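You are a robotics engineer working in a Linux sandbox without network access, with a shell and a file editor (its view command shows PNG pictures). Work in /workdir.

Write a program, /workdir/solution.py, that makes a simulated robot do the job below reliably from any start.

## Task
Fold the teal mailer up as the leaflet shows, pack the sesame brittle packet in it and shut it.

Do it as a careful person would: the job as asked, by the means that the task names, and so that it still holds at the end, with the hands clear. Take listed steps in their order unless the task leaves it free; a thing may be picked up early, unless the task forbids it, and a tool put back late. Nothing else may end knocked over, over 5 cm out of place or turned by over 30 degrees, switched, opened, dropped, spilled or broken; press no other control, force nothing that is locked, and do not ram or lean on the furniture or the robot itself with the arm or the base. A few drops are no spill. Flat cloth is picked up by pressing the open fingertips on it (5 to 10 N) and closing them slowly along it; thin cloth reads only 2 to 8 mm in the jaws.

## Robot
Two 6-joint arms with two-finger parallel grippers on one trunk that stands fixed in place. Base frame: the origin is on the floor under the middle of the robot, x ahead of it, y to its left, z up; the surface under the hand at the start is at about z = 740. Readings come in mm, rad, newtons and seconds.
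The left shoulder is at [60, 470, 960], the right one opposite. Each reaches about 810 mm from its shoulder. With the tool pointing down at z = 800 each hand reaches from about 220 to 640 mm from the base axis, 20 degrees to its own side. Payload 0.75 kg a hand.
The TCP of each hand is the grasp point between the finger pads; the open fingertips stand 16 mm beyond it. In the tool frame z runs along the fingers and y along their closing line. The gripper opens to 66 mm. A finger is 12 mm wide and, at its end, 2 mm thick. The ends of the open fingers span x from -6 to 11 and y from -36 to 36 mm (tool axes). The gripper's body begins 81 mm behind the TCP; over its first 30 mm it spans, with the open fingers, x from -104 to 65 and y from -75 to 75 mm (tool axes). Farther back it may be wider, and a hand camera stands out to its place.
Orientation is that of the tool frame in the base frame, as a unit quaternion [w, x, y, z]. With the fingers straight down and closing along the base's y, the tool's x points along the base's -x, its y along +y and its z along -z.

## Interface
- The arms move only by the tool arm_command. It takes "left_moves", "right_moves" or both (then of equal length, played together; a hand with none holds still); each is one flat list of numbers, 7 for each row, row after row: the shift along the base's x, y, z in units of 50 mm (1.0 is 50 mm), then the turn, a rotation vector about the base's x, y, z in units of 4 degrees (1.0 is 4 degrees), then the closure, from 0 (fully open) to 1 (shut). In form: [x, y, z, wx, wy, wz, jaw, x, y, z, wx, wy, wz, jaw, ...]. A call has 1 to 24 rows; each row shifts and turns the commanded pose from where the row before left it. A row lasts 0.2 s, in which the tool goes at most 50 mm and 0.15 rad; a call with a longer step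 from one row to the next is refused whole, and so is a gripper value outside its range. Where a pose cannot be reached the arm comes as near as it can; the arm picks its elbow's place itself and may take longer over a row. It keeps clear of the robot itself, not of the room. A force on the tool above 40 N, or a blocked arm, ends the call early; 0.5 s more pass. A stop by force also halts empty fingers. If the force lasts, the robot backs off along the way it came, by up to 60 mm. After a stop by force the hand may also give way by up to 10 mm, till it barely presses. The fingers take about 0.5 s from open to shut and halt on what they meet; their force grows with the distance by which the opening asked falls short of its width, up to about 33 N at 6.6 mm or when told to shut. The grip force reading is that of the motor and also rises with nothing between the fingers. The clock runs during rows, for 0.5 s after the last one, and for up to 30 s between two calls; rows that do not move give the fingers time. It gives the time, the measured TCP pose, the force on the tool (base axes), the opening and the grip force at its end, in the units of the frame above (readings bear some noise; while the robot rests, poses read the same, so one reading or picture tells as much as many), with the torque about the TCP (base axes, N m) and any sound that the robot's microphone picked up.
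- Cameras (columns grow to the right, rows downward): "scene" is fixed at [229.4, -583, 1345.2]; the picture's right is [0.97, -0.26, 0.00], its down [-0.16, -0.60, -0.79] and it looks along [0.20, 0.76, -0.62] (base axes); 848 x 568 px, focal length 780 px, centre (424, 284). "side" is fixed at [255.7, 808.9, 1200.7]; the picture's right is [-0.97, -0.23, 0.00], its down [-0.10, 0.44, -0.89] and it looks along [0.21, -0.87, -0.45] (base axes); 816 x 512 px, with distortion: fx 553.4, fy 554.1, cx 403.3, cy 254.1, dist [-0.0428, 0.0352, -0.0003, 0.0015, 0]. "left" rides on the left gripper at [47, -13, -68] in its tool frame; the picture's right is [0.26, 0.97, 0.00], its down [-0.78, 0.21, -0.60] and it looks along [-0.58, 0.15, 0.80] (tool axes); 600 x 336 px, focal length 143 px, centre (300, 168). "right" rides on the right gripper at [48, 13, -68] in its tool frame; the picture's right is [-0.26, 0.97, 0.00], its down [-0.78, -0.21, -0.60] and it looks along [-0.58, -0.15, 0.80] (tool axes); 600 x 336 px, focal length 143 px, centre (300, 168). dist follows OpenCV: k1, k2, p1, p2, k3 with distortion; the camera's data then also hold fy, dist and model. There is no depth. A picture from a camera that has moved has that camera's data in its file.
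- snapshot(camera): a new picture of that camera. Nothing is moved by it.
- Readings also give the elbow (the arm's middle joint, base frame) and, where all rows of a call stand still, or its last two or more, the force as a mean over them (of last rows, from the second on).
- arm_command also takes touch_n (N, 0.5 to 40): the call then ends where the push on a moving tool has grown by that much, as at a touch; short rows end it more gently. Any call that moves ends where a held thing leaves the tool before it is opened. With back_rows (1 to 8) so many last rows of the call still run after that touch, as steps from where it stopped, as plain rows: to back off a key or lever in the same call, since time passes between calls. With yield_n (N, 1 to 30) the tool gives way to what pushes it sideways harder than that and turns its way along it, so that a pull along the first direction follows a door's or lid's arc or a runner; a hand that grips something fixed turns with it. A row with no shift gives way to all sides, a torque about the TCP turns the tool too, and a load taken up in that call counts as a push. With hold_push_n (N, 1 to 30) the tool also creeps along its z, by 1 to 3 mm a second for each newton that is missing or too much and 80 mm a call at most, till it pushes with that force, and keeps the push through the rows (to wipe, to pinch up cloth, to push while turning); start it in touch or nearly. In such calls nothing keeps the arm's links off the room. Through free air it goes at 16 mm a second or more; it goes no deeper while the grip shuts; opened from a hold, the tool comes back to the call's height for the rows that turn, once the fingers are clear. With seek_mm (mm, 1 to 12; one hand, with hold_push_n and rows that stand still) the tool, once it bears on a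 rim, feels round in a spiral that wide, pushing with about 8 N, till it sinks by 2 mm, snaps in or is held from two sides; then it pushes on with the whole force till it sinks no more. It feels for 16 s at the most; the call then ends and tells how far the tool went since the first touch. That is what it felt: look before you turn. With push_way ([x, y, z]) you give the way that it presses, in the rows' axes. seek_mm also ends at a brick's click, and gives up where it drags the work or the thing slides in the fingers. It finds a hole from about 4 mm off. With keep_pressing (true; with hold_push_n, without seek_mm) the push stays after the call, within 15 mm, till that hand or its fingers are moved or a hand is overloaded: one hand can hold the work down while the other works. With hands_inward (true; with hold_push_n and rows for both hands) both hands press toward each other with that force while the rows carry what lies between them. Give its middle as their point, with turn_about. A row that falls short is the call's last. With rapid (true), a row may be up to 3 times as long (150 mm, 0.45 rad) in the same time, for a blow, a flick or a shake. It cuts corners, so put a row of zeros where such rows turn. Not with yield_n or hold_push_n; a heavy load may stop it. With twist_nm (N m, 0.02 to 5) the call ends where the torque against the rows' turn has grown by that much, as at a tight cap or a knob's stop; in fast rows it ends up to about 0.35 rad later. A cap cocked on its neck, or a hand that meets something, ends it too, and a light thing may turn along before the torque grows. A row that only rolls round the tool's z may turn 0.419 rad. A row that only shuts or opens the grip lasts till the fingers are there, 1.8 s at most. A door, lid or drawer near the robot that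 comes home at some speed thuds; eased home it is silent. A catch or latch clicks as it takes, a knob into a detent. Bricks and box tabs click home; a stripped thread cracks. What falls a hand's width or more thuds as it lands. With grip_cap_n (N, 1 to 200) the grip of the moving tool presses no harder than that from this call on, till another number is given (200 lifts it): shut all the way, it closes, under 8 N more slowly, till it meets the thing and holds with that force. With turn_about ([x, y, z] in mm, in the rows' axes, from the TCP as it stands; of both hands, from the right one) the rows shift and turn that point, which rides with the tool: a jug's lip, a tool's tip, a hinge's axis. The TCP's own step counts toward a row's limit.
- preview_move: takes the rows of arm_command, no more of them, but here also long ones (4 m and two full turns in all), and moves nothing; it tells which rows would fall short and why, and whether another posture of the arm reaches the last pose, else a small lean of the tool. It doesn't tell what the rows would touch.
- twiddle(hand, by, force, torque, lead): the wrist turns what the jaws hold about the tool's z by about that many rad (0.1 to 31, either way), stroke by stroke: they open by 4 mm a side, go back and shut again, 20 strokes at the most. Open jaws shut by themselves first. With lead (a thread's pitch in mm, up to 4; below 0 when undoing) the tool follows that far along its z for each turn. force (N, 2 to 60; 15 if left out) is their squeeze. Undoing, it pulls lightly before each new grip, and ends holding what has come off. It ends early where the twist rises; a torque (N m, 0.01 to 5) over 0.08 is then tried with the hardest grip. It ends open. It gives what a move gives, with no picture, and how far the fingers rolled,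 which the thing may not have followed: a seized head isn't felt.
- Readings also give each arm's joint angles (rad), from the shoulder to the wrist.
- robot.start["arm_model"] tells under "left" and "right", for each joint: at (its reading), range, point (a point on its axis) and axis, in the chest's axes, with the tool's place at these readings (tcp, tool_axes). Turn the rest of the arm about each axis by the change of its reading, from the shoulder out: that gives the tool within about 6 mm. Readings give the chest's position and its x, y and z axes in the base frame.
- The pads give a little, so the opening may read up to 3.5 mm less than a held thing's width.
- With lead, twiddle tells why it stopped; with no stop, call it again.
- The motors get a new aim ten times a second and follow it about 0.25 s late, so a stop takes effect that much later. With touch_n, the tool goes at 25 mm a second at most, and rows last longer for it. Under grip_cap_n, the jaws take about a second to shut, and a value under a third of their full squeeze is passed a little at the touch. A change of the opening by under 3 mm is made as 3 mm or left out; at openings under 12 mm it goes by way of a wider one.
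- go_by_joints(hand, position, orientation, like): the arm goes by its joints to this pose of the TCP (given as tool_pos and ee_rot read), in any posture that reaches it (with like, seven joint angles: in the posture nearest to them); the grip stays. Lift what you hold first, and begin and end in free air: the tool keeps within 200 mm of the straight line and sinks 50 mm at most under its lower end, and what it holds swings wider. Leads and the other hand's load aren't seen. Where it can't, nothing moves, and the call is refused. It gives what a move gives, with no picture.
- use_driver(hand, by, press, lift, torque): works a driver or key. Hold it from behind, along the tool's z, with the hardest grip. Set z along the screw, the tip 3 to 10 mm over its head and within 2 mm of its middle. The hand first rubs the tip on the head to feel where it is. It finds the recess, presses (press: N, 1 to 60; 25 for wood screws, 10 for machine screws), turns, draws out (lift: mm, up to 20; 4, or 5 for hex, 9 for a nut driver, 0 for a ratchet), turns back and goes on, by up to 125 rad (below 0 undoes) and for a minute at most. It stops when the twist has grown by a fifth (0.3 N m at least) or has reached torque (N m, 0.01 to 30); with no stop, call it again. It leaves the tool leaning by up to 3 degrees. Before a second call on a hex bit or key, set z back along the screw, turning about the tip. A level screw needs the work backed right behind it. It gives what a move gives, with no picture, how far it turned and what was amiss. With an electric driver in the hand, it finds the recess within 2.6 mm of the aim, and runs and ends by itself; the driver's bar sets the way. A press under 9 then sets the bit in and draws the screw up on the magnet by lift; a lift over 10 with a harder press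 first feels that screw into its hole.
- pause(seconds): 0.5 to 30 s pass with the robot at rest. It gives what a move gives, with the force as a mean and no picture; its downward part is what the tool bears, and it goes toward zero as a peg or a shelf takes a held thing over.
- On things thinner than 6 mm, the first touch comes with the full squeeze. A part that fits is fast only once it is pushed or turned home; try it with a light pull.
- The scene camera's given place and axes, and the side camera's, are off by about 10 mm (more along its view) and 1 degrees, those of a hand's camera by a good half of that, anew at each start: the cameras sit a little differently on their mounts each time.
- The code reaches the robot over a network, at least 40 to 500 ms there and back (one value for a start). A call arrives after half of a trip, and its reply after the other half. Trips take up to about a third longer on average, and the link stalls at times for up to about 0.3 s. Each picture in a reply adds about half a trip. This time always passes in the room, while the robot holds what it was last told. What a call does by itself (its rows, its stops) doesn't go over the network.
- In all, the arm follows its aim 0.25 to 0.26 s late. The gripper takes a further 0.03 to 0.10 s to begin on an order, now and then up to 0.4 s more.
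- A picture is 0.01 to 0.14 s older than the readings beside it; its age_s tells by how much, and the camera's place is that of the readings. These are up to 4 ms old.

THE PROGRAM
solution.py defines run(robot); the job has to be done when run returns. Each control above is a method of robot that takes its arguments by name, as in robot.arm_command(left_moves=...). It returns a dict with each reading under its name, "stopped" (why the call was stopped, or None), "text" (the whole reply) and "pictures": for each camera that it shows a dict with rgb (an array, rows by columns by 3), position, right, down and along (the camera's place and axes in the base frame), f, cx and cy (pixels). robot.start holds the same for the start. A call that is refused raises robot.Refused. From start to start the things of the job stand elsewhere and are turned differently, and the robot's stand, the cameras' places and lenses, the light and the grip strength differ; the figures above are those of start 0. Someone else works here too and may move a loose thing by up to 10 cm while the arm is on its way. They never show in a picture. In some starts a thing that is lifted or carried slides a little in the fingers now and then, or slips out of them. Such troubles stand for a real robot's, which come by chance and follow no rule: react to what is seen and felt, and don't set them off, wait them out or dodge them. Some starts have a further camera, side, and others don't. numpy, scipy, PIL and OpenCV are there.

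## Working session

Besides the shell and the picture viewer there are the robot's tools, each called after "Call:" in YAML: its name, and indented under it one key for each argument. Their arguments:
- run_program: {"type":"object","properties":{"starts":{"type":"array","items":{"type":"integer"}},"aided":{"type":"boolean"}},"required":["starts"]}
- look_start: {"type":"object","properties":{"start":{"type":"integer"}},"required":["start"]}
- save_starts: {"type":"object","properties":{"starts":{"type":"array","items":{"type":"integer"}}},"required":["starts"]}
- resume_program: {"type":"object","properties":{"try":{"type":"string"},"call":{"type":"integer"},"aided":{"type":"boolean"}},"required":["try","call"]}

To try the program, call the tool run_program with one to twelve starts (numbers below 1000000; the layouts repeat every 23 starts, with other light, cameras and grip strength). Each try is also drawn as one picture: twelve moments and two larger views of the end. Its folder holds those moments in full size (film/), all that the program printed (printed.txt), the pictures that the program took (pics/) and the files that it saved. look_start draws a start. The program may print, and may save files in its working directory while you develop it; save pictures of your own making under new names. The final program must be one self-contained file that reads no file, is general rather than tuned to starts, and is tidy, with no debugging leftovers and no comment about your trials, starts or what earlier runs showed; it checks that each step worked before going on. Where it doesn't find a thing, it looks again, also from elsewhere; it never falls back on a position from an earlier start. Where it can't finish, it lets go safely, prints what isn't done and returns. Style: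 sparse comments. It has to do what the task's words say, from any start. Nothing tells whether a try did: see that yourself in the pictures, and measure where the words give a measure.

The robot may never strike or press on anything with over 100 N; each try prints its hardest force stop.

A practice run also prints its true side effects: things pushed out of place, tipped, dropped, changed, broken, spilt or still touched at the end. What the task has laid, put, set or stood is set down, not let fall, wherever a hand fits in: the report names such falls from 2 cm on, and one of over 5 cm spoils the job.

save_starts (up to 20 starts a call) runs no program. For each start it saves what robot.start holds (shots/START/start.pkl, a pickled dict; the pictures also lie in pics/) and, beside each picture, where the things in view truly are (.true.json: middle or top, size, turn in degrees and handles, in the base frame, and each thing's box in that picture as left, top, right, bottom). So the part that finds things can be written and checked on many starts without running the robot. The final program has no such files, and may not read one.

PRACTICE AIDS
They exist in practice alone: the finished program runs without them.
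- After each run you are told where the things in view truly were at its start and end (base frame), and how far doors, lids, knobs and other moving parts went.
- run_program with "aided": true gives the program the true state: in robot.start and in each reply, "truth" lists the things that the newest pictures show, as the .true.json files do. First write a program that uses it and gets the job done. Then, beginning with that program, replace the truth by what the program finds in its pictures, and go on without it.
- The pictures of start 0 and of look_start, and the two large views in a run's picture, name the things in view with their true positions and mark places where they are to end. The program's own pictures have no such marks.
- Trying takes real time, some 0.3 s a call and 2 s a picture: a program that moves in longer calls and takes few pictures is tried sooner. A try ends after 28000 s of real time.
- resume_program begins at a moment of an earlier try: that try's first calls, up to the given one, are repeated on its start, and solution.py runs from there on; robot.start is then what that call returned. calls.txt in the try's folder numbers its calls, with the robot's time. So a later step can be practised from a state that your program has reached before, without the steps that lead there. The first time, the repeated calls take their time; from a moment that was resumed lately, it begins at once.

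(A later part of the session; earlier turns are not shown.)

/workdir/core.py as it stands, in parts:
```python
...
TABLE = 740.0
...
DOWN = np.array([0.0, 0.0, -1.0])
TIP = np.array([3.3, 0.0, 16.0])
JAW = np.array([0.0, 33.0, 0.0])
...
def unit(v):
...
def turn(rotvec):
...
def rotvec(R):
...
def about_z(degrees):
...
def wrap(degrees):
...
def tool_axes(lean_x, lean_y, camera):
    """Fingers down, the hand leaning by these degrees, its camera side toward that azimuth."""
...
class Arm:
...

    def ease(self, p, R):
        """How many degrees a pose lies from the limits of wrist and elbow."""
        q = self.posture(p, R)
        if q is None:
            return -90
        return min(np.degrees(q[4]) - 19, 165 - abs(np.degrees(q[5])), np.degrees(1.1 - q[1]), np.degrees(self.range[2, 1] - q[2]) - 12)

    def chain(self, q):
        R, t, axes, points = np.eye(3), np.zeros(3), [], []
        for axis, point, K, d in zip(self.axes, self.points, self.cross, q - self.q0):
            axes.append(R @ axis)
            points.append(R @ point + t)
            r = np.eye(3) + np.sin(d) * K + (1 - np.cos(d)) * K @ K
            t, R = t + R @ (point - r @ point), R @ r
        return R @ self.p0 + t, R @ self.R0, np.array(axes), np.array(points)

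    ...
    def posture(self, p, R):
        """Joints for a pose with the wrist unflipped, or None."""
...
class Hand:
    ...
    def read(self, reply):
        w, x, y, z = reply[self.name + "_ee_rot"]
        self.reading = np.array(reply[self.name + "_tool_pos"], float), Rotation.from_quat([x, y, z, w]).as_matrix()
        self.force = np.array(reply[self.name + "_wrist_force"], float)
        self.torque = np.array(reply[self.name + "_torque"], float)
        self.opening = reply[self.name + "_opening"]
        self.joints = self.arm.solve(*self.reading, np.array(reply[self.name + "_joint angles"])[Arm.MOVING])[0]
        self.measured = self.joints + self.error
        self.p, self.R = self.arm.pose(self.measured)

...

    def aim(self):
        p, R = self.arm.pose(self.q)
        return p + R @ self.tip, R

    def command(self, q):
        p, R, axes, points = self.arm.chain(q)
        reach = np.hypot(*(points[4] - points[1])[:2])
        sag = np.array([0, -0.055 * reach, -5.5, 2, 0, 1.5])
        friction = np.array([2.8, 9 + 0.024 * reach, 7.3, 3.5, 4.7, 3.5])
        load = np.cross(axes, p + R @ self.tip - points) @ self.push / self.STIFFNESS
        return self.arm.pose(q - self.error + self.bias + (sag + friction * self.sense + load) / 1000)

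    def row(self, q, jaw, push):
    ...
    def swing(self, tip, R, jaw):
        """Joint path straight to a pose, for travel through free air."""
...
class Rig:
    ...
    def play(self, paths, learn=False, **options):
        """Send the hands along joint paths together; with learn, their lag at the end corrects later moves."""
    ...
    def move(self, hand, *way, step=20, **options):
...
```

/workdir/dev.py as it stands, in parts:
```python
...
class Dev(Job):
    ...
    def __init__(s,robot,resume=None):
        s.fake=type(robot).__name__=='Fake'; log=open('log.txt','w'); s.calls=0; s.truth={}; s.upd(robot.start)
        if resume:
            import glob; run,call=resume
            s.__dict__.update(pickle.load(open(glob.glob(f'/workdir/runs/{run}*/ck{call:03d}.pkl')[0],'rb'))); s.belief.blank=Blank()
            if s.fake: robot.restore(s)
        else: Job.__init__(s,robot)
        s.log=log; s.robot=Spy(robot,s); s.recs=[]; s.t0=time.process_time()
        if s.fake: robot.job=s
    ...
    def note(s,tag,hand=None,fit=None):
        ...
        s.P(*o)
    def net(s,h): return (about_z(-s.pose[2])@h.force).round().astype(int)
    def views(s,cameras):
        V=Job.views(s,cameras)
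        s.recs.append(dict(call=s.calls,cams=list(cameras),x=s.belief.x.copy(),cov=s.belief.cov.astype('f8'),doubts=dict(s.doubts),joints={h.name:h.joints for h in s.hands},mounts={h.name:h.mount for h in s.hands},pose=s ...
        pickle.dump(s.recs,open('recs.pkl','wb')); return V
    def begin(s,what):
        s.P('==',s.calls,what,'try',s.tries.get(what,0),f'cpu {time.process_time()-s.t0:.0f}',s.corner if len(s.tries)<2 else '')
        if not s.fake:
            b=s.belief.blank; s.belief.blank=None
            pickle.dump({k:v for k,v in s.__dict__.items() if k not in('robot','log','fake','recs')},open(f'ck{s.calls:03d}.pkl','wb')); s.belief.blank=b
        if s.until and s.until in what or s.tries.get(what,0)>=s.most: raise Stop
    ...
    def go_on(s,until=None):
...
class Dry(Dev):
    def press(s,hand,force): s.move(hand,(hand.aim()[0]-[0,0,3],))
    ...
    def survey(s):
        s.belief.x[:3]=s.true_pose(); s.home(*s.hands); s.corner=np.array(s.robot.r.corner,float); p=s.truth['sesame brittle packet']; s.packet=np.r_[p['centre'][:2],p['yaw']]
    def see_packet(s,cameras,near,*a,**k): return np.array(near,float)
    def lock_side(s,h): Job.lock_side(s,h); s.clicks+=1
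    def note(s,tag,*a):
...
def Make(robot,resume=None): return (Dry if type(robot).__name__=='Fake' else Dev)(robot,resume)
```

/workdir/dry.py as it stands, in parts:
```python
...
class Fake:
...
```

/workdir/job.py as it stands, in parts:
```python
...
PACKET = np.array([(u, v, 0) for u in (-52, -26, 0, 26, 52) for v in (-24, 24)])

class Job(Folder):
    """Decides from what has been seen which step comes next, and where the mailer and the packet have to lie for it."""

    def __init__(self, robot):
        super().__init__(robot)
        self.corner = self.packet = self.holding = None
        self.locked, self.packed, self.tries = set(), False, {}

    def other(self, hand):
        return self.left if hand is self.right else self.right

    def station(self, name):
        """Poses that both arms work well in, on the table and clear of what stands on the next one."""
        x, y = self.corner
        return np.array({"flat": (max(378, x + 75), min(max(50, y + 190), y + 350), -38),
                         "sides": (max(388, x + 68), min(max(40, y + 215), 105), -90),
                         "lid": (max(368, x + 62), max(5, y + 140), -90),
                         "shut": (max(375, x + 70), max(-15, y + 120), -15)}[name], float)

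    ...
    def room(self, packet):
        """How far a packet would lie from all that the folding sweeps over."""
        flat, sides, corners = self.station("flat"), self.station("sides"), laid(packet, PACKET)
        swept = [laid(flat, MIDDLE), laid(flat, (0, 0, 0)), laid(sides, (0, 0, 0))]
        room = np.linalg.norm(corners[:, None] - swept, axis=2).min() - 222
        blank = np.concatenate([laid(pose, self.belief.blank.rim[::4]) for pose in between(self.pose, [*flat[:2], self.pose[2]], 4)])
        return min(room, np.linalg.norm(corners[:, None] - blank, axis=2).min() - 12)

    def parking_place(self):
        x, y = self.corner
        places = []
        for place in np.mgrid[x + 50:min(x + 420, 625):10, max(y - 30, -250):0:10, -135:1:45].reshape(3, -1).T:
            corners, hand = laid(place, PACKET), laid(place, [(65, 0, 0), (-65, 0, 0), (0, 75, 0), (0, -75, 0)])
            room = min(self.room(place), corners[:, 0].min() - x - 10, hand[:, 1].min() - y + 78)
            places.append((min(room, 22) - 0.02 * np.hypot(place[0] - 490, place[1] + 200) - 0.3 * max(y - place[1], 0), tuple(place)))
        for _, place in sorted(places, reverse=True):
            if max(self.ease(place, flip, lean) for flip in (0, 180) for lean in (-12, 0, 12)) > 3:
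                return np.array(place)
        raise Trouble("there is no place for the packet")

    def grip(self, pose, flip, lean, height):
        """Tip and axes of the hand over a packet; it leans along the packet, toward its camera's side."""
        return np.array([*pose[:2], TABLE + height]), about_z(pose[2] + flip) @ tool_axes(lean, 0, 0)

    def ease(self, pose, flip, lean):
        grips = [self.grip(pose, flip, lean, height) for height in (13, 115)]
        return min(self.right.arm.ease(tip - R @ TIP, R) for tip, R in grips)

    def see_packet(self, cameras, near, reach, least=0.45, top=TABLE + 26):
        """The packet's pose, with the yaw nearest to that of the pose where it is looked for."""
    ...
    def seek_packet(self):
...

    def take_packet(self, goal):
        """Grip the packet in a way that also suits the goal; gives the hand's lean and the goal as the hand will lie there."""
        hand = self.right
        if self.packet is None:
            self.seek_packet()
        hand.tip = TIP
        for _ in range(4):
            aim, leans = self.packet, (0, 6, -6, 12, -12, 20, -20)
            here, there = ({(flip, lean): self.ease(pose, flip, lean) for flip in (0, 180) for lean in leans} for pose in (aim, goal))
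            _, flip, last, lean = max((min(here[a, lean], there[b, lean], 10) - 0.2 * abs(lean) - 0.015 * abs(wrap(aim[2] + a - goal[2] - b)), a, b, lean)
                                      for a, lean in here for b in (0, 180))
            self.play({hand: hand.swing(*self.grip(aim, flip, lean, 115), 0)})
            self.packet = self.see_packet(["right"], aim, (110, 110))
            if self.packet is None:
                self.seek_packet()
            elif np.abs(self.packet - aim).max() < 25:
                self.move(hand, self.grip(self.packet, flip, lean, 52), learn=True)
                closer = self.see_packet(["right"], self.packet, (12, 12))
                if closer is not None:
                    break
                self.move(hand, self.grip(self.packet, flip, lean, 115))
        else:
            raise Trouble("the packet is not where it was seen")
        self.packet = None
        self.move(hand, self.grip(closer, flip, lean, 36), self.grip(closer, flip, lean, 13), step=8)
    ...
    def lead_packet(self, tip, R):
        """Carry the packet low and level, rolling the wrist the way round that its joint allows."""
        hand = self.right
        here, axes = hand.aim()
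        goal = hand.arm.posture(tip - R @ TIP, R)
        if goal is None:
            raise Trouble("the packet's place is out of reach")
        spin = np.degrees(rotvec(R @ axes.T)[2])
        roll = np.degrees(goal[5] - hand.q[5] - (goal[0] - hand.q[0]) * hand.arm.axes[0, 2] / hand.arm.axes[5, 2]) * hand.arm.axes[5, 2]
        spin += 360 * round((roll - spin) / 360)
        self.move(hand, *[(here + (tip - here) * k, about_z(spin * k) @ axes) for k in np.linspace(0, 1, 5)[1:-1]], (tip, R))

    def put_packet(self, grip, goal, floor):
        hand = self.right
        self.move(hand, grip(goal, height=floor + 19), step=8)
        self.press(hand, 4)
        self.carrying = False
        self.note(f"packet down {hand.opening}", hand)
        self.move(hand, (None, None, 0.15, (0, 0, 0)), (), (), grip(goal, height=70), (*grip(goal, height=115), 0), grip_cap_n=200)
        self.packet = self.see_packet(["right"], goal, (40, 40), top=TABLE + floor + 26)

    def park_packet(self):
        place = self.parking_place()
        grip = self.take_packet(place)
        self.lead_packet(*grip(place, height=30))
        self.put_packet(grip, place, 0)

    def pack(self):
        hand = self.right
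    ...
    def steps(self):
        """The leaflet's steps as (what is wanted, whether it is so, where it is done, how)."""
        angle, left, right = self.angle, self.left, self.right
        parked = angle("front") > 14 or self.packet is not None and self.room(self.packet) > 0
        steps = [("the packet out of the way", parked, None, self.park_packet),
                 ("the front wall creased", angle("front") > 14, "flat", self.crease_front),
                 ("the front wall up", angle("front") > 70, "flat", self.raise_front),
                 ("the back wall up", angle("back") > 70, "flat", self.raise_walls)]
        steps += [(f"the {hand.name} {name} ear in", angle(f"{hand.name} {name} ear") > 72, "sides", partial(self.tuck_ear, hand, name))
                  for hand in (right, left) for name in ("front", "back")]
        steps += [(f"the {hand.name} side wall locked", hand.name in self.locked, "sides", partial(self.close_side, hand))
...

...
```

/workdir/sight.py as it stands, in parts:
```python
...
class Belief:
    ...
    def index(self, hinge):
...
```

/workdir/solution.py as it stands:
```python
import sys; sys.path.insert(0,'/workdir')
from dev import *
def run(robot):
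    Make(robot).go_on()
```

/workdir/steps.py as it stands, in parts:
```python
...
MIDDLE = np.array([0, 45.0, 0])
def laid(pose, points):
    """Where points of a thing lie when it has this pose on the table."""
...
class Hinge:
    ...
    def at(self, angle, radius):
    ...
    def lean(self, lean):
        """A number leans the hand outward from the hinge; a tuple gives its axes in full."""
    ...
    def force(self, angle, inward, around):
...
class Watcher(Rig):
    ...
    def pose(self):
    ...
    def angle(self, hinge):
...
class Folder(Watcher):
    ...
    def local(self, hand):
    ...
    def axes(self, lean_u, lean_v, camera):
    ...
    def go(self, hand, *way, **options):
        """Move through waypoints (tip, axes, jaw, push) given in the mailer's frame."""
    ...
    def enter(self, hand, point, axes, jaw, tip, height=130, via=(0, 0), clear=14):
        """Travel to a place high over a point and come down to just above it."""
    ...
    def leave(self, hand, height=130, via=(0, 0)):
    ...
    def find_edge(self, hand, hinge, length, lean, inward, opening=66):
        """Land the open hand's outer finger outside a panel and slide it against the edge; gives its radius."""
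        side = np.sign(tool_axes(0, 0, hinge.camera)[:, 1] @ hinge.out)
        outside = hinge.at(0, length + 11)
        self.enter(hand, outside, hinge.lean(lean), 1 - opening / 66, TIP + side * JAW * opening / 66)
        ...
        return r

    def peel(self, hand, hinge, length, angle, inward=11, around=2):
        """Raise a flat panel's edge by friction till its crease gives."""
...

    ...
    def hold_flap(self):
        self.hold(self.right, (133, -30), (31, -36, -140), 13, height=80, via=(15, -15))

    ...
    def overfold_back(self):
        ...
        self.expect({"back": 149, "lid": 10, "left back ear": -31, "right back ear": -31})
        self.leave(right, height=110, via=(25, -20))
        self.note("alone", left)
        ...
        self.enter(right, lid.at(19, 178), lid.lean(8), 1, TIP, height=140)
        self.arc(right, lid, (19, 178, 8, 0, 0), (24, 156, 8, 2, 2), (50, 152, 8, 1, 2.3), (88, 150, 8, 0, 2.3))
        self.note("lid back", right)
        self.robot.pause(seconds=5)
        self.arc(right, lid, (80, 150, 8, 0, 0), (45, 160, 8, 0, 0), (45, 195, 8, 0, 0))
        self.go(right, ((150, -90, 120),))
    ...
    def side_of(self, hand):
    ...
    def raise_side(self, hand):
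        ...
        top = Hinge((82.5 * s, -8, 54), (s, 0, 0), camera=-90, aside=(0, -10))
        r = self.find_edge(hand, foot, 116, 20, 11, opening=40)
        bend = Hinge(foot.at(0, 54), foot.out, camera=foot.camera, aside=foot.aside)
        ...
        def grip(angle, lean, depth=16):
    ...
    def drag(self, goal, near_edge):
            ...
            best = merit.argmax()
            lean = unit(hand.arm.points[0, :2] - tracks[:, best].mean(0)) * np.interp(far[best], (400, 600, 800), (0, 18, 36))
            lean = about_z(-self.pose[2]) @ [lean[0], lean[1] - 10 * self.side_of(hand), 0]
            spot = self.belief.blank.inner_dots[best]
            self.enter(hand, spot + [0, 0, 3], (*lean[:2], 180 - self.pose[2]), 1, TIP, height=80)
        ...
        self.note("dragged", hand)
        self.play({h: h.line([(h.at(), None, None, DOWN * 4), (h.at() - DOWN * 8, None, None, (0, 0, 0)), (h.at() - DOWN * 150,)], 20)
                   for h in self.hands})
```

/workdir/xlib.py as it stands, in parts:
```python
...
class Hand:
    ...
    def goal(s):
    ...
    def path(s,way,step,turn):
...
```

```bash
cd /workdir && cp core.py tmp/core_v2.py && cp steps.py tmp/steps_v2.py && python3 - <<'E'
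import re
def sub(f,a,b,c=1):
    s=open(f).read(); assert a in s,(f,a); open(f,'w').write(s.replace(a,b) if c==0 else s.replace(a,b,c))
s=open('core.py').read()
s=re.sub(r'    def strained\(self\):.*?\n\n','',s,flags=re.S,count=1)
s=re.sub(r'    def skim\(self.*?\n\n','',s,flags=re.S,count=1)
s=s.replace('''        self.torque = np.array(reply[self.name + "_torque"], float)\n''','')
open('core.py','w').write(s)
s=open('steps.py').read()
a=s.index('        outside = hinge.at(0, length + 11)'); b=s.index('    def peel(')
s=s[:a]+'''        outside = hinge.at(0, length + 9)
        self.enter(hand, outside, hinge.lean(lean), 1 - opening / 66, TIP + side * JAW * opening / 66)
        self.go(hand, (outside + [0, 0, 4],), step=5)
        self.press(hand, 4)
        hinge.point[2] = self.local(hand)[2]
        self.note("landed", hand)
        self.go(hand, (hinge.at(0, length + 5), None, None, hinge.force(0, 3, -4)),
                (hinge.at(0, length), None, None, hinge.force(0, 5, -4)), (None, None, None, hinge.force(0, inward, -3)), step=3)
        self.note("edge", hand)
        return min((self.local(hand) - hinge.point) @ hinge.out, length + 1)

'''+s[b:]
s=s.replace('self.find_edge(hand, foot, 116, 20, 11, opening=40)','self.find_edge(hand, foot, 112.8, 20, 11, opening=40)')
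s=s.replace('(50, 152, 8, 1, 2.3), (88, 150, 8, 0, 2.3))','(50, 152, 14, 1, 2.3), (88, 150, 24, 0, 2.3))')
s=s.replace('(80, 150, 8, 0, 0), (45, 160, 8, 0, 0), (45, 195, 8, 0, 0))','(80, 150, 22, 0, 0), (45, 160, 12, 0, 0), (45, 195, 8, 0, 0))')
s=s.replace('(31, -36, -140), 13, height=80, via=(15, -15))','(31, -24, -140), 13, height=80, via=(15, -5))')
s=s.replace('self.leave(right, height=110, via=(25, -20))','self.leave(right, height=110, via=(22, -8))')
s=s.replace('np.interp(far[best], (400, 600, 800), (0, 18, 36))','np.interp(far[best], (400, 600, 800), (4, 22, 38))')
open('steps.py','w').write(s)
sub('job.py','''        return np.array([*pose[:2], TABLE + height]), about_z(pose[2] + flip) @ tool_axes(lean, 0, 0)
''','''        away = np.r_[pose[:2] - self.right.arm.points[0, :2], 0]
        tilt = np.interp(np.linalg.norm(away), (560, 700), (0, 0.35)) * (height > 100) * np.cross(DOWN, unit(away))
        return np.array([*pose[:2], TABLE + height]), turn(tilt) @ about_z(pose[2] + flip) @ tool_axes(lean, 0, 0)
''')
sub('job.py','''        grips = [self.grip(pose, flip, lean, height) for height in (13, 115)]
        return min(self.right.arm.ease(tip - R @ TIP, R) for tip, R in grips)
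''','''        """How well the arm reaches a grip, and how clear the hand stays of whatever stands on the next table."""
        grips = [self.grip(pose, flip, lean, height) for height in (13, 52, 115)]
        body = grips[0][0] + BODY @ grips[0][1].T
        clear = np.maximum(body[:, 1] - self.corner[1] + 70, body[:, 2] - TABLE - 95).min()
        return min(clear, *(self.right.arm.ease(tip - R @ TIP, R) for tip, R in grips))
''')
sub('job.py','''

class Job''','''
BODY = np.array([(x, s * y, z) for x, y, z in ((-104, 30, -97), (-35, 75, -97), (35, 75, -97), (65, 30, -74)) for s in (-1, 1)])


class Job''')
sub('job.py','''            corners, hand = laid(place, PACKET), laid(place, [(65, 0, 0), (-65, 0, 0), (0, 75, 0), (0, -75, 0)])
            room = min(self.room(place), corners[:, 0].min() - x - 10, hand[:, 1].min() - y + 78)
''','''            corners = laid(place, PACKET)
            room = min(self.room(place), corners[:, 0].min() - x - 10, corners[:, 1].min() - y + 60)
''')
sub('job.py','min(max(50, y + 190), y + 350)','min(max(50, y + 190), y + 340)')
s=open('dev.py').read()
s=re.sub(r'    def skim\(s,hand.*\n','',s)
s=s.replace('''    def net(s,h)''','''    def play(s,paths,learn=False,**o):
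        b={h:h.bias.copy() for h in paths}; q0={h:h.q.copy() for h in paths}; r=Job.play(s,paths,learn,**o)
        for h in paths:
            Q=np.array([q0[h]]+[p[0] for p in paths[h]]); d=np.diff(Q,axis=0); run=np.array([np.abs(d[::-1,j][:max(1,np.argmax(np.r_[d[::-1,j]*h.sense[j]<-3e-4,True]))]).sum() for j in range(6)])
            s.lags.append(dict(call=s.calls,hand=h.name,q=h.q.copy(),m=h.measured.copy(),sense=h.sense.copy(),bias=b[h],push=np.array(h.push,float),learn=learn,run=run,F=h.force,by=traceback.extract_stack()[-4].name))
        if not s.fake: pickle.dump(s.lags,open('lags.pkl','wb'))
        return r
    def net(s,h)''').replace("s.recs=[];","s.recs=[]; s.lags=[];").replace("'fake','recs')","'fake','recs','lags')")
open('dev.py','w').write(s)
E
cat > dd <<'E'
#!/bin/bash
printf "%s\n" "$@" | xargs -P2 -I{} sh -c 'OMP_NUM_THREADS=1 python3 dry.py {} $LID > tmp/dry_{}.txt 2>&1'; for n in "$@"; do cut -c1-${W:-330} tmp/dry_$n.txt; done
E
chmod +x dd; time ./dd 5 6 12 13 15 20 22 19
```

```text
5 (187, -110) dry ok 28
   lead_packet:162 Rfilt=13 | put_packet:166 Rfilt=10 | put_packet:167 Rfilt=9 | put_packet:170 Rfilt=-9 | take_packet:136 Rfilt=-2 | take_packet:144 Rfilt=-14 | take_packet:145 Rfilt=-14 | take_packet:149 Rfilt=7
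TROUBLE the right arm cannot reach [469. -36. 770.] ['park_packet:176', 'lead_packet:162', 'move:250']
6 (187, -110) dry ok 6
   
12 (237, -110) dry ok 322
   drag:569 Lq5=14 Rq5=11 Rcyl=15 | drag:573 Lq5=12 | drag:560 Rq5=13 | drag:561 Rq5=12 | drag:563 Rq5=11 | fold_ear:330 Lq5=17 | fold_ear:334 Lq5=16 | find_edge:185 Rcyl=15 | find_edge:188 Rcyl=15 | slip_under:204 Rcyl=13 | slip_under:206 Rcyl=13 | raise_side:369 hands=8 | raise_side:371 hands=8
13 (187, -310) dry ok 301
   drag:560 Rq5=12 | drag:561 Rq5=11 | drag:563 Rq5=10 | drag:569 Rq5=10 Lq5=14 | drag:573 Lq5=12 | slip_under:204 Lbars=7 | slip_under:206 Lbars=7
15 (287, -160) dry ok 300
   take_packet:136 Rj6=6 | take_packet:144 Rj6=6 | take_packet:145 Rj6=6 | take_packet:149 Rj6=6 | lead_packet:162 Rj6=6 Rcyl=6 | put_packet:166 Rcyl=-5 | put_packet:167 Rcyl=-7 | put_packet:170 Rcyl=-7 | drag:569 Rq5=8 | drag:573 Rq5=7 | fold_ear:329 Rcyl=12
20 (337, -210) dry ok 310
   drag:569 Lq5=12 Rq5=8 | drag:573 Rq5=6 Rik/sing=0 | drag:560 Lq5=14 | drag:561 Lq5=13 | drag:563 Lq5=13
TROUBLE the right arm cannot reach [512.  37. 855.] ['park_packet:175', 'take_packet:131']
22 (187, -110) dry ok 1
   
19 (187, -260) dry ok 299
   drag:573 Rq5=16
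real	2m8.620s
user	4m10.694s
sys	0m0.786s
```

```bash
cd /workdir && cat > ed.py <<'E'
import re
def sub(f,a,b,c=1):
    s=open(f).read(); assert a in s,(f,a); open(f,'w').write(s.replace(a,b) if c==0 else s.replace(a,b,c))
def span(f,a,b,new):
    s=open(f).read(); i=s.index(a); j=s.index(b,i) if b else len(s); open(f,'w').write(s[:i]+new+s[j:])
E
python3 - <<'E'
from ed import *
span('steps.py','            lean = unit(hand.arm.points[0, :2] - tracks','            spot = self.belief','''            toward = np.r_[unit(hand.arm.points[0, :2] - tracks[:, best].mean(0)), 0]
            ends = [np.r_[point, TABLE + height] for point in tracks[[0, -1], best] for height in (0, 120)]
            lean = max((toward * degrees - [0, 6 * self.side_of(hand), 0] for degrees in range(0, 37, 6)),
                       key=lambda lean: min(10, *(hand.ease(tip, tool_axes(*lean[:2], 180)) for tip in ends)))
            lean = about_z(-self.pose[2]) @ lean
''')
sub('steps.py','(h.at() - DOWN * 150,)','(h.at() - DOWN * 120,)')
sub('core.py','''    def aim(self):
        p, R = self.arm.pose(self.q)
        return p + R @ self.tip, R
''','''    def aim(self):
        p, R = self.arm.pose(self.q)
        return p + R @ self.tip, R

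    def ease(self, tip, R):
        """How many degrees a pose lies from the limits of wrist and elbow."""
        q = self.arm.posture(tip - R @ TIP, R)
        if q is None:
            return -90
        q, limits = np.degrees(q), np.degrees(self.arm.range)
        return min(q[4] - 19, 165 - abs(q[5]), 63 - q[1], limits[2, 1] - q[2] - 12)
''')
span('core.py','    def ease(self, p, R):','    def chain(','')
span('job.py','BODY = ','\n\nclass Job','''BODY = np.array([(x, s * y, z) for s in (-1, 1)
                 for x, y, z in ((-104, 30, -97), (-35, 75, -97), (35, 75, -97), (65, 30, -74), (-32, 68, -70), (22, 68, -70))])
''')
span('job.py','        tilt = np.interp(','    def see_packet','''        tilt, axes = np.interp(np.linalg.norm(away), (580, 700), (0, 0.3)) * np.cross(DOWN, unit(away)), about_z(pose[2] + flip)
        if height < 100:
            tilt = axes[:, 0] * (tilt @ axes[:, 0])
        return np.array([*pose[:2], TABLE + height]), turn(tilt) @ axes @ tool_axes(lean, 0, 0)

    def ease(self, pose, flip, lean):
        """How well the arm reaches a grip, and how clear the hand stays of whatever stands on the next table."""
        grips = [self.grip(pose, flip, lean, height) for height in (13, 52, 115)]
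        body = grips[0][0] + BODY @ grips[0][1].T
        clear = np.maximum(body[:, 1] - self.corner[1] + 70, body[:, 2] - TABLE - 98).min()
        return min(clear, *(self.right.ease(*grip) for grip in grips))

''')
sub('job.py','(0, 6, -6, 12, -12, 20, -20)','(0, 8, -8, 16, -16, 26, -26)')
sub('job.py','for lean in (-12, 0, 12)) > 3','for lean in (-8, 0, 8)) > 3')
span('job.py','''        self.move(hand, *[(here + (tip - here) * k, about_z(spin * k) @ axes)''','    def put_packet','''        rest = rotvec(R @ (about_z(spin) @ axes).T)
        self.move(hand, *[(here + (tip - here) * k, turn(rest * k) @ about_z(spin * k) @ axes) for k in np.linspace(0, 1, 5)[1:]])

''')
E
cat > tmp/park.py <<'E'
import sys; sys.path.insert(0,'/workdir')
from dry import *
from dev import *
os.chdir('/workdir/tmp/dry')
for n in map(int,sys.argv[1:]):
    f=Fake(n); j=Make(f); j.go_on(until='creased'); print(n,f.corner,j.packet, round(j.room(j.packet)) if j.packet is not None else '',' | '.join(k+' '+' '.join(f"{a}={b}" for a,b in v.items()) for k,v in f.said.items()))
E
export OMP_NUM_THREADS=1; (python3 tmp/park.py 0 1 2 3 4 5 6 7 8 9 10 11 > tmp/p1.txt 2>&1 &  python3 tmp/park.py 12 13 14 15 16 17 18 19 20 21 22 > tmp/p2.txt 2>&1; wait); cut -c1-250 tmp/p1.txt tmp/p2.txt
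```

```text
0 (237, -210) [ 537. -190. -135.] 22 
1 (187, -160) [ 557. -150. -135.] 18 
2 (237, -160) [ 557. -150. -135.] 18 
3 (237, -210) [ 537. -190. -135.] 22 
4 (237, -210) [ 567. -200.    0.] 19 
5 (187, -110) [ 527. -100. -135.] -13 
6 (187, -110) [ 527. -100. -135.] -13 
7 (237, -160) [ 557. -150. -135.] 18 
8 (187, -160) [ 557. -150. -135.] 18 
TROUBLE the right arm cannot reach [542.   5. 855.] ['park_packet:179', 'take_packet:134']
9 (237, -160) [542.   5. 164.] -120 
10 (187, -160) [ 557. -150. -135.] 18 
11 (187, -210) [ 537. -190. -135.] 22 
12 (237, -110) [ 527. -100. -135.] -13 
13 (187, -310) [ 348. -232. -161.] 1 
14 (237, -260) [ 507. -220.    0.] 23 
15 (287, -160) [ 557. -150. -135.] 18 lead_packet:166 right cyl=10 | put_packet:170 right cyl=9 | put_packet:171 right cyl=6 | put_packet:174 right cyl=6
16 (187, -310) [ 497. -230.    0.] 23 
17 (187, -260) [ 507. -220.    0.] 23 
18 (287, -260) [ 507. -220.    0.] 23 
19 (187, -260) [ 507. -220.    0.] 23 
20 (337, -210) [ 557. -190. -135.] 24 
21 (187, -160) [ 557. -150. -135.] 18 
TROUBLE the right arm cannot reach [512.  37. 855.] ['park_packet:179', 'take_packet:134']
22 (187, -110) [512.  37.   0.] -145 
```

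```bash
cd /workdir && cat > tmp/e.py <<'E'
import sys; sys.path.insert(0,'/workdir')
from dry import *
from dev import *
os.chdir('/workdir/tmp/dry')
f=Fake(9); j=Make(f); j.survey(); h=j.right
for pose in ([542,5,164],[512,37,0],[557,-150,-135]):
  for flip in (0,180):
    print(pose,flip,[[round(h.ease(*j.grip(np.array(pose,float),flip,l,z))) for z in (13,52,115)] for l in (-26,-16,0,16,26)])
for d in (500,550,600,650,700,750):
    print(d,[[round(h.ease(np.array([60+d*.7071,-470+d*.7071,740+z]),tool_axes(-l*.72,-l*.72,180))) for z in (13,115)] for l in (0,10,20,30,40)])
E
python3 tmp/e.py
```

```text
[542, 5, 164] 0 [[-90, -90, -90], [-90, -90, -90], [-90, -90, -90], [-90, -90, -90], [-90, -90, 1]]
[542, 5, 164] 180 [[-90, -90, 2], [-90, -90, -90], [-90, -90, -90], [-90, -90, -90], [-90, -90, -90]]
[512, 37, 0] 0 [[-90, -90, 8], [-90, -90, 3], [-90, -90, -90], [-90, -90, -90], [-90, -90, -90]]
[512, 37, 0] 180 [[-90, -90, -90], [-90, -90, -90], [-90, -90, -90], [-90, -90, 1], [-90, -90, 8]]
[557, -150, -135] 0 [[-90, -90, -90], [-90, -90, -90], [-90, -90, 4], [12, 16, 22], [10, 15, 21]]
[557, -150, -135] 180 [[9, 8, 6], [2, 1, 1], [-90, -3, -3], [-90, -90, -90], [-90, -90, -90]]
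500 [[19, 28], [21, 35], [5, 20], [-90, 5], [-90, -9]]
550 [[9, 17], [16, 26], [12, 26], [-3, 11], [-90, -4]]
600 [[-90, -90], [6, 13], [13, 22], [4, 17], [-90, 2]]
650 [[-90, -90], [-90, -90], [1, 8], [8, 17], [-2, 10]]
700 [[-90, -90], [-90, -90], [-90, -90], [-90, -90], [0, 10]]
750 [[-90, -90], [-90, -90], [-90, -90], [-90, -90], [-90, -90]]
```

```bash
cd /workdir && python3 - <<'E'
from ed import *
span('job.py','        swept = [laid(flat, MIDDLE)','        blank = np','''        swept = [laid(flat, MIDDLE), laid(flat, (0, 0, 0)), laid(sides, (0, 0, 0))]
        room = (np.linalg.norm(corners[:, None] - swept, axis=2) - [222, 210, 215]).min()
''')
sub('job.py','self.room(self.packet) > 0','self.room(self.packet) > -9')
span('job.py','    def take_packet','                self.move(hand, self.grip(self.packet, flip, lean, 52), learn=True)','''    def draw_packet(self):
        """Draw a packet that lies too far off for a grip toward the shoulder, under a fingertip."""
        hand, pose = self.right, self.packet
        toward = np.r_[unit(hand.arm.points[0, :2] - pose[:2]), 0]
        spot = max((laid(pose, (u, 0, 26)) for u in (-30, 0, 30)), key=lambda point: point @ toward)
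        axes = tool_axes(*toward[:2] * 38, 180)
        self.play({hand: hand.swing(spot - DOWN * 70 + toward * 15, axes, 1)})
        self.packet = self.see_packet(["right"], pose, (110, 110))
        if self.packet is None or np.abs(self.packet - pose).max() > 12:
            return
        self.move(hand, (spot - DOWN * 25,), (spot - DOWN * 6,), step=8, learn=True)
        self.press(hand, 4)
        self.move(hand, (hand.at() + toward * 90, tool_axes(*toward[:2] * 24, 180), None, DOWN * 4 + toward), step=10)
        self.move(hand, (hand.at() - DOWN * 8, None, None, (0, 0, 0)), (hand.at() - DOWN * 90,))
        self.packet = self.see_packet(["right"], pose + toward * 80, (110, 110))

    def take_packet(self, goal):
        """Grip the packet in a way that also suits the goal; gives the hand's lean and the goal as the hand will lie there."""
        hand = self.right
        hand.tip = TIP
        for _ in range(6):
            if self.packet is None:
                self.seek_packet()
            aim, leans = self.packet, (0, 8, -8, 16, -16, 26, -26)
            here, there = ({(flip, lean): min(self.ease(pose, flip, lean), 10) for flip in (0, 180) for lean in leans} for pose in (aim, goal))
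            merit, flip, last, lean = max((here[a, lean] + there[b, lean] - 0.2 * abs(lean) - 0.015 * abs(wrap(aim[2] + a - goal[2] - b)), a, b, lean)
                                          for a, lean in here for b in (0, 180))
            if merit < -5:
                self.draw_packet()
                continue
            self.play({hand: hand.swing(*self.grip(aim, flip, lean, 115), 0)})
            self.packet = self.see_packet(["right"], aim, (110, 110))
            if self.packet is not None and np.abs(self.packet - aim).max() < 25:
''')
sub('job.py','(580, 700), (0, 0.3))','(580, 660), (0, 0.2))')
E
export OMP_NUM_THREADS=1; (python3 tmp/park.py 0 1 5 6 9 10 11 > tmp/p1.txt 2>&1 &  python3 tmp/park.py 12 13 15 18 20 22 > tmp/p2.txt 2>&1; wait); cut -c1-250 tmp/p1.txt tmp/p2.txt; sed -n 128,160p job.py
```

```text
0 (237, -210) [ 527. -190. -135.] 22 
1 (187, -160) [ 557. -140. -135.] 19 
5 (187, -110) [ 527. -100. -135.] -11 
6 (187, -110) [ 527. -100. -135.] -7 
9 (237, -160) [ 567. -150. -135.] 19 
10 (187, -160) [ 557. -140. -135.] 19 
11 (187, -210) [ 527. -190. -135.] 22 
12 (237, -110) [ 527. -100. -135.] -7 
13 (187, -310) [ 348. -232. -161.] 13 
15 (287, -160) [ 557. -140. -135.] 19 
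18 (287, -260) [ 529. -168.   61.] -6 
20 (337, -210) [ 547. -190. -135.] 24 
22 (187, -110) [ 527. -100. -135.] -7 
        axes = tool_axes(*toward[:2] * 38, 180)
        self.play({hand: hand.swing(spot - DOWN * 70 + toward * 15, axes, 1)})
        self.packet = self.see_packet(["right"], pose, (110, 110))
        if self.packet is None or np.abs(self.packet - pose).max() > 12:
            return
        self.move(hand, (spot - DOWN * 25,), (spot - DOWN * 6,), step=8, learn=True)
        self.press(hand, 4)
        self.move(hand, (hand.at() + toward * 90, tool_axes(*toward[:2] * 24, 180), None, DOWN * 4 + toward), step=10)
        self.move(hand, (hand.at() - DOWN * 8, None, None, (0, 0, 0)), (hand.at() - DOWN * 90,))
        self.packet = self.see_packet(["right"], pose + toward * 80, (110, 110))

    def take_packet(self, goal):
        """Grip the packet in a way that also suits the goal; gives the hand's lean and the goal as the hand will lie there."""
        hand = self.right
        hand.tip = TIP
        for _ in range(6):
            if self.packet is None:
                self.seek_packet()
            aim, leans = self.packet, (0, 8, -8, 16, -16, 26, -26)
            here, there = ({(flip, lean): min(self.ease(pose, flip, lean), 10) for flip in (0, 180) for lean in leans} for pose in (aim, goal))
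            merit, flip, last, lean = max((here[a, lean] + there[b, lean] - 0.2 * abs(lean) - 0.015 * abs(wrap(aim[2] + a - goal[2] - b)), a, b, lean)
                                          for a, lean in here for b in (0, 180))
            if merit < -5:
                self.draw_packet()
                continue
            self.play({hand: hand.swing(*self.grip(aim, flip, lean, 115), 0)})
            self.packet = self.see_packet(["right"], aim, (110, 110))
            if self.packet is not None and np.abs(self.packet - aim).max() < 25:
                self.move(hand, self.grip(self.packet, flip, lean, 52), learn=True)
                closer = self.see_packet(["right"], self.packet, (12, 12))
                if closer is not None:
                    break
                self.move(hand, self.grip(self.packet, flip, lean, 115))
```

```bash
cd /workdir && python3 - <<'E'
from ed import *
sub('job.py','''        parked = angle("front") > 14 or self.packet is not None and self.room(self.packet) > -9
''','''        parked = self.parked or angle("front") > 14 or self.packet is not None and self.room(self.packet) > 0
''')
sub('job.py','self.locked, self.packed, self.tries = set(), False, {}','self.locked, self.parked, self.packed, self.tries = set(), False, False, {}')
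sub('job.py','''        self.put_packet(grip, place, 0)
''','''        self.put_packet(grip, place, 0)
        self.parked = self.packet is not None and np.abs(self.packet - place).max() < 20
''')
E
cat > lg <<'E'
#!/bin/bash
# lg [width] [count of runs] [exclude regex]
for R in $(ls -d /workdir/runs/* | tail -${2:-1}); do echo "#### $(basename $R)"; grep -Ev "${3:-^$}" $R/log.txt | cut -c1-${1:-230}; done
E
cat solution.py; sed -i "s/go_on()/go_on('ear')/" solution.py
```

```text
import sys; sys.path.insert(0,'/workdir')
from dev import *
def run(robot):
    Make(robot).go_on()
```

Call:
run_program:
  starts: [19,5,13]
  aided: true

```text
start 19: the program ran to its end; ended at 237 s after 147 calls; force stops 0; side effects: none; picture: runs/057_start19/film.png
truly, at the start (base frame, mm): teal mailer middle [420.0, -13.0, 741.0], turned 4.0 degrees; sesame brittle packet middle [466.0, -183.0, 753.0], turned -156.0 degrees; teal mailer inside top [420.0, -9.0, 743.0], turned 4.0 degrees; pleated sleeve middle [505.0, -400.0, 782.0], turned 90.0 degrees; carbon cartridge middle [395.0, -365.0, 776.0], turned 90.0 degrees; teal mailer left lid wing middle [315.0, 141.0, 741.0], turned to 0.0 degrees (shut 90.0, open 0.0); teal mailer left back ear middle [309.0, 59.0, 741.0], turned to 0.0 degrees (shut 90.0, open 0.0); teal mailer lid middle [409.0, 146.0, 741.0], turned to -0.0 degrees (shut 90.0, open 0.0); teal mailer back wall middle [414.0, 67.0, 741.0], turned to -0.0 degrees (shut 90.0, open 0.0); teal mailer tuck flap middle [404.0, 221.0, 741.0], turned to -0.0 degrees (shut 90.0, open 0.0); teal mailer left outer wall middle [308.0, -21.0, 741.0], turned to -0.0 degrees (shut 90.0, open 0.0); teal mailer left wall top middle [278.0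, -23.0, 741.0], turned to 0.0 degrees (shut 90.0, open 0.0); teal mailer left inner wall middle [249.0, -25.0, 741.0], turned to 0.0 degrees (shut 90.0, open 0.0); teal mailer right lid wing middle [502.0, 154.0, 741.0], turned to 0.0 degrees (shut 90.0, open 0.0); teal mailer right back ear middle [520.0, 73.0, 741.0], turned to 0.0 degrees (shut 90.0, open 0.0); filter lever middle [286.0, -360.0, 749.0], turned -120.0 degrees
truly, at the end (base frame, mm): teal mailer middle [365.0, 42.0, 742.0], turned -36.0 degrees; sesame brittle packet middle [466.0, -183.0, 753.0], turned -156.0 degrees; teal mailer inside top [368.0, 46.0, 743.0], turned -36.0 degrees; teal mailer right front ear middle [414.0, -71.0, 765.0], turned to -0.8 degrees (shut 90.0, open 0.0); teal mailer right inner wall middle [504.0, -59.0, 742.0], turned to -0.1 degrees (shut 90.0, open 0.0); teal mailer right wall top middle [480.0, -42.0, 742.0], turned to 1.1 degrees (shut 90.0, open 0.0); teal mailer right lid wing middle [486.0, 48.0, 841.0], turned to -0.0 degrees (shut 90.0, open 0.0); teal mailer right outer wall middle [456.0, -24.0, 742.0], turned to -0.0 degrees (shut 90.0, open 0.0); teal mailer right back ear middle [486.0, 39.0, 768.0], turned to -45.1 degrees (shut 90.0, open 0.0); teal mailer tuck flap middle [432.0, 133.0, 906.0], turned to -1.1 degrees (shut 90.0, open 0.0); teal mailer front wall middle [328.0, -8.0, 766.0], turned to 71.0 degrees (shut 90.0, open 0.0); teal mailer left lid wing middle [335.0, 159.0, 841.0], turned to -0.0 degrees (shut 90.0, open 0.0); teal mailer lid middle [410.0, 103.0, 840.0], turned to -32.6 degrees (shut 90.0, open 0.0); teal mailer back wall middle [396.0, 84.0, 768.0], turned to 93.9 degrees (shut 90.0, open 0.0); teal mailer left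 back ear middle [326.0, 157.0, 768.0], turned to -45.0 degrees (shut 90.0, open 0.0); holder bar middle [385.0, 371.0, 750.0], turned -180.0 degrees
truly, parts that move: teal mailer left lid wing turns from 90 (shut) to 0 (open) degrees: 0 at the start, 0 to 0.2 on the way, -0 at the end; teal mailer left back ear turns from 90 (shut) to 0 (open) degrees: 0 at the start, -78.6 to 0.2 on the way, -45 at the end; teal mailer lid turns from 90 (shut) to 0 (open) degrees: -0 at the start, -70.9 to 41.5 on the way, -32.6 at the end; teal mailer back wall turns from 90 (shut) to 0 (open) degrees: -0 at the start, -0.1 to 162.4 on the way, 93.9 at the end; teal mailer tuck flap turns from 90 (shut) to 0 (open) degrees: -0 at the start, -4.1 to 7 on the way, -1.1 at the end; teal mailer left outer wall turns from 90 (shut) to 0 (open) degrees: -0 at the start, -0 to 3.4 on the way, 0.5 at the end; teal mailer left wall top turns from 90 (shut) to 0 (open) degrees: 0 at the start, 0 to 0 on the way, -0 at the end; teal mailer left inner wall turns from 90 (shut) to 0 (open) degrees: 0 at the start, 0 to 0 on the way, 0 at the end

start 5: the program ran to its end; ended at 172 s after 75 calls; force stops 0; side effects: none; picture: runs/057_start5/film.png
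truly, at the start (base frame, mm): teal mailer middle [327.0, 259.0, 741.0], turned -131.0 degrees; sesame brittle packet middle [347.0, -37.0, 753.0], turned 8.0 degrees; teal mailer inside top [330.0, 257.0, 743.0], turned -131.0 degrees; teal mailer right back ear middle [318.0, 127.0, 741.0], turned to 0.0 degrees (shut 90.0, open 0.0); teal mailer right inner wall middle [215.0, 129.0, 741.0], turned to 0.0 degrees (shut 90.0, open 0.0); teal mailer right lid wing middle [388.0, 84.0, 741.0], turned to 0.0 degrees (shut 90.0, open 0.0); teal mailer right wall top middle [234.0, 151.0, 741.0], turned to 0.0 degrees (shut 90.0, open 0.0); teal mailer right outer wall middle [254.0, 174.0, 741.0], turned to -0.0 degrees (shut 90.0, open 0.0); teal mailer left front ear middle [335.0, 391.0, 741.0], turned to -0.0 degrees (shut 90.0, open 0.0); holder bar middle [385.0, 521.0, 750.0], turned -180.0 degrees; teal mailer left wall top middle [419.0, 367.0, 741.0], turned to 0.0 degrees (shut 90.0, open 0.0); teal mailer left outer wall middle [400.0, 345.0, 741.0], turned to -0.0 degrees (shut 90.0, open 0.0); teal mailer left inner wall middle [438.0, 390.0, 741.0], turned to 0.0 degrees (shut 90.0, open 0.0); teal mailer back wall middle [388.0, 207.0, 741.0], turned to -0.0 degrees (shut 90.0, open 0.0); teal mailer lid middle [448.0, 156.0, 741.0], turned to -0.0 degrees (shut 90.0, open 0.0); teal mailer right front ear middle [198.0, 230.0, 741.0], turned to -0.0 degrees (shut 90.0, open 0.0)
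truly, at the end (base frame, mm): teal mailer middle [327.0, 259.0, 741.0], turned -131.0 degrees; sesame brittle packet middle [242.0, -109.0, 753.0], turned -45.0 degrees; teal mailer inside top [330.0, 257.0, 743.0], turned -131.0 degrees; carbon cartridge middle [395.0, -215.0, 776.0], turned 90.0 degrees; filter lever middle [286.0, -210.0, 749.0], turned -120.0 degrees; rubber seal middle [325.0, -300.0, 746.0], turned 90.0 degrees; teal mailer back wall middle [388.0, 207.0, 741.0], turned to -0.0 degrees (shut 90.0, open 0.0); teal mailer front wall middle [266.0, 311.0, 741.0], turned to 0.0 degrees (shut 90.0, open 0.0); teal mailer left outer wall middle [400.0, 345.0, 741.0], turned to -0.0 degrees (shut 90.0, open 0.0); pleated sleeve middle [505.0, -250.0, 782.0], turned 90.0 degrees; teal mailer right outer wall middle [254.0, 174.0, 741.0], turned to -0.0 degrees (shut 90.0, open 0.0); teal mailer left back ear middle [456.0, 288.0, 741.0], turned to 0.0 degrees (shut 90.0, open 0.0); teal mailer left front ear middle [335.0, 391.0, 741.0], turned to -0.0 degrees (shut 90.0, open 0.0); teal mailer left wall top middle [419.0, 367.0, 741.0], turned to 0.0 degrees (shut 90.0, open 0.0); teal mailer right back ear middle [318.0, 127.0, 741.0], turned to 0.0 degrees (shut 90.0, open 0.0); teal mailer right front ear middle [198.0, 230.0, 741.0], turned to -0.0 degrees (shut 90.0, open 0.0)
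truly, parts that move: teal mailer right back ear turns from 90 (shut) to 0 (open) degrees: 0 at the start, 0 to 0 on the way, 0 at the end; teal mailer right inner wall turns from 90 (shut) to 0 (open) degrees: 0 at the start, 0 to 0 on the way, 0 at the end; teal mailer right lid wing turns from 90 (shut) to 0 (open) degrees: 0 at the start, 0 to 0 on the way, 0 at the end; teal mailer right wall top turns from 90 (shut) to 0 (open) degrees: 0 at the start, 0 to 0 on the way, 0 at the end; teal mailer right outer wall turns from 90 (shut) to 0 (open) degrees: -0 at the start, -0 to -0 on the way, -0 at the end; teal mailer left front ear turns from 90 (shut) to 0 (open) degrees: -0 at the start, -0 to -0 on the way, -0 at the end; teal mailer left wall top turns from 90 (shut) to 0 (open) degrees: 0 at the start, 0 to 0 on the way, 0 at the end; teal mailer left outer wall turns from 90 (shut) to 0 (open) degrees: -0 at the start, -0 to -0 on the way, -0 at the end

start 13: the program ran to its end; ended at 287 s after 183 calls; force stops 0; side effects: none; picture: runs/057_start13/film.png
truly, at the start (base frame, mm): teal mailer middle [361.0, 9.0, 741.0], turned -118.0 degrees; sesame brittle packet middle [348.0, -232.0, 753.0], turned -161.0 degrees; teal mailer inside top [364.0, 8.0, 743.0], turned -118.0 degrees; teal mailer right back ear middle [381.0, -121.0, 741.0], turned to 0.0 degrees (shut 90.0, open 0.0); teal mailer left front ear middle [340.0, 140.0, 741.0], turned to -0.0 degrees (shut 90.0, open 0.0); teal mailer right inner wall middle [280.0, -142.0, 741.0], turned to 0.0 degrees (shut 90.0, open 0.0); teal mailer front wall middle [290.0, 47.0, 741.0], turned to 0.0 degrees (shut 90.0, open 0.0); teal mailer left outer wall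 middle [413.0, 109.0, 741.0], turned to -0.0 degrees (shut 90.0, open 0.0); teal mailer right lid wing middle [459.0, -148.0, 741.0], turned to 0.0 degrees (shut 90.0, open 0.0); teal mailer right wall top middle [294.0, -116.0, 741.0], turned to 0.0 degrees (shut 90.0, open 0.0); teal mailer left wall top middle [427.0, 135.0, 741.0], turned to 0.0 degrees (shut 90.0, open 0.0); teal mailer right outer wall middle [308.0, -90.0, 741.0], turned to -0.0 degrees (shut 90.0, open 0.0); teal mailer left inner wall middle [441.0, 161.0, 741.0], turned to 0.0 degrees (shut 90.0, open 0.0); teal mailer left back ear middle [480.0, 66.0, 741.0], turned to 0.0 degrees (shut 90.0, open 0.0); teal mailer back wall middle [432.0, -28.0, 741.0], turned to -0.0 degrees (shut 90.0, open 0.0); carbon cartridge middle [395.0, -415.0, 776.0], turned 90.0 degrees
truly, at the end (base frame, mm): teal mailer middle [376.0, 36.0, 742.0], turned -34.0 degrees; sesame brittle packet middle [348.0, -232.0, 753.0], turned -161.0 degrees; teal mailer inside top [378.0, 39.0, 743.0], turned -34.0 degrees; teal mailer right front ear middle [430.0, -75.0, 765.0], turned to -0.8 degrees (shut 90.0, open 0.0); teal mailer right inner wall middle [519.0, -59.0, 742.0], turned to 0.1 degrees (shut 90.0, open 0.0); teal mailer right wall top middle [495.0, -43.0, 742.0], turned to 1.3 degrees (shut 90.0, open 0.0); teal mailer right lid wing middle [495.0, 47.0, 842.0], turned to -0.0 degrees (shut 90.0, open 0.0); teal mailer right outer wall middle [470.0, -26.0, 742.0], turned to -0.0 degrees (shut 90.0, open 0.0); teal mailer right back ear middle [496.0, 38.0, 768.0], turned to -45.2 degrees (shut 90.0, open 0.0); teal mailer front wall middle [341.0, -16.0, 766.0], turned to 70.9 degrees (shut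 90.0, open 0.0); teal mailer tuck flap middle [437.0, 128.0, 907.0], turned to -1.1 degrees (shut 90.0, open 0.0); teal mailer left lid wing middle [339.0, 150.0, 842.0], turned to -0.1 degrees (shut 90.0, open 0.0); teal mailer lid middle [417.0, 98.0, 841.0], turned to -32.6 degrees (shut 90.0, open 0.0); teal mailer back wall middle [405.0, 79.0, 768.0], turned to 94.5 degrees (shut 90.0, open 0.0); leaflet middle [732.0, 4.0, 873.0], turned -92.0 degrees; teal mailer left back ear middle [331.0, 148.0, 768.0], turned to -45.2 degrees (shut 90.0, open 0.0)
truly, parts that move: teal mailer right back ear turns from 90 (shut) to 0 (open) degrees: 0 at the start, -78.7 to 0.1 on the way, -45.2 at the end; teal mailer left front ear turns from 90 (shut) to 0 (open) degrees: -0 at the start, -7.4 to 0.1 on the way, -0.8 at the end; teal mailer right inner wall turns from 90 (shut) to 0 (open) degrees: 0 at the start, 0 to 0.3 on the way, 0.1 at the end; teal mailer front wall turns from 90 (shut) to 0 (open) degrees: 0 at the start, 0 to 138.3 on the way, 70.9 at the end; teal mailer left outer wall turns from 90 (shut) to 0 (open) degrees: -0 at the start, -0.1 to 3.8 on the way, 0.6 at the end; teal mailer right lid wing turns from 90 (shut) to 0 (open) degrees: 0 at the start, 0 to 0.1 on the way, -0 at the end; teal mailer right wall top turns from 90 (shut) to 0 (open) degrees: 0 at the start, -0.3 to 1.7 on the way, 1.3 at the end; teal mailer left wall top turns from 90 (shut) to 0 (open) degrees: 0 at the start, -0.3 to 0.5 on the way, -0.3 at the end
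```

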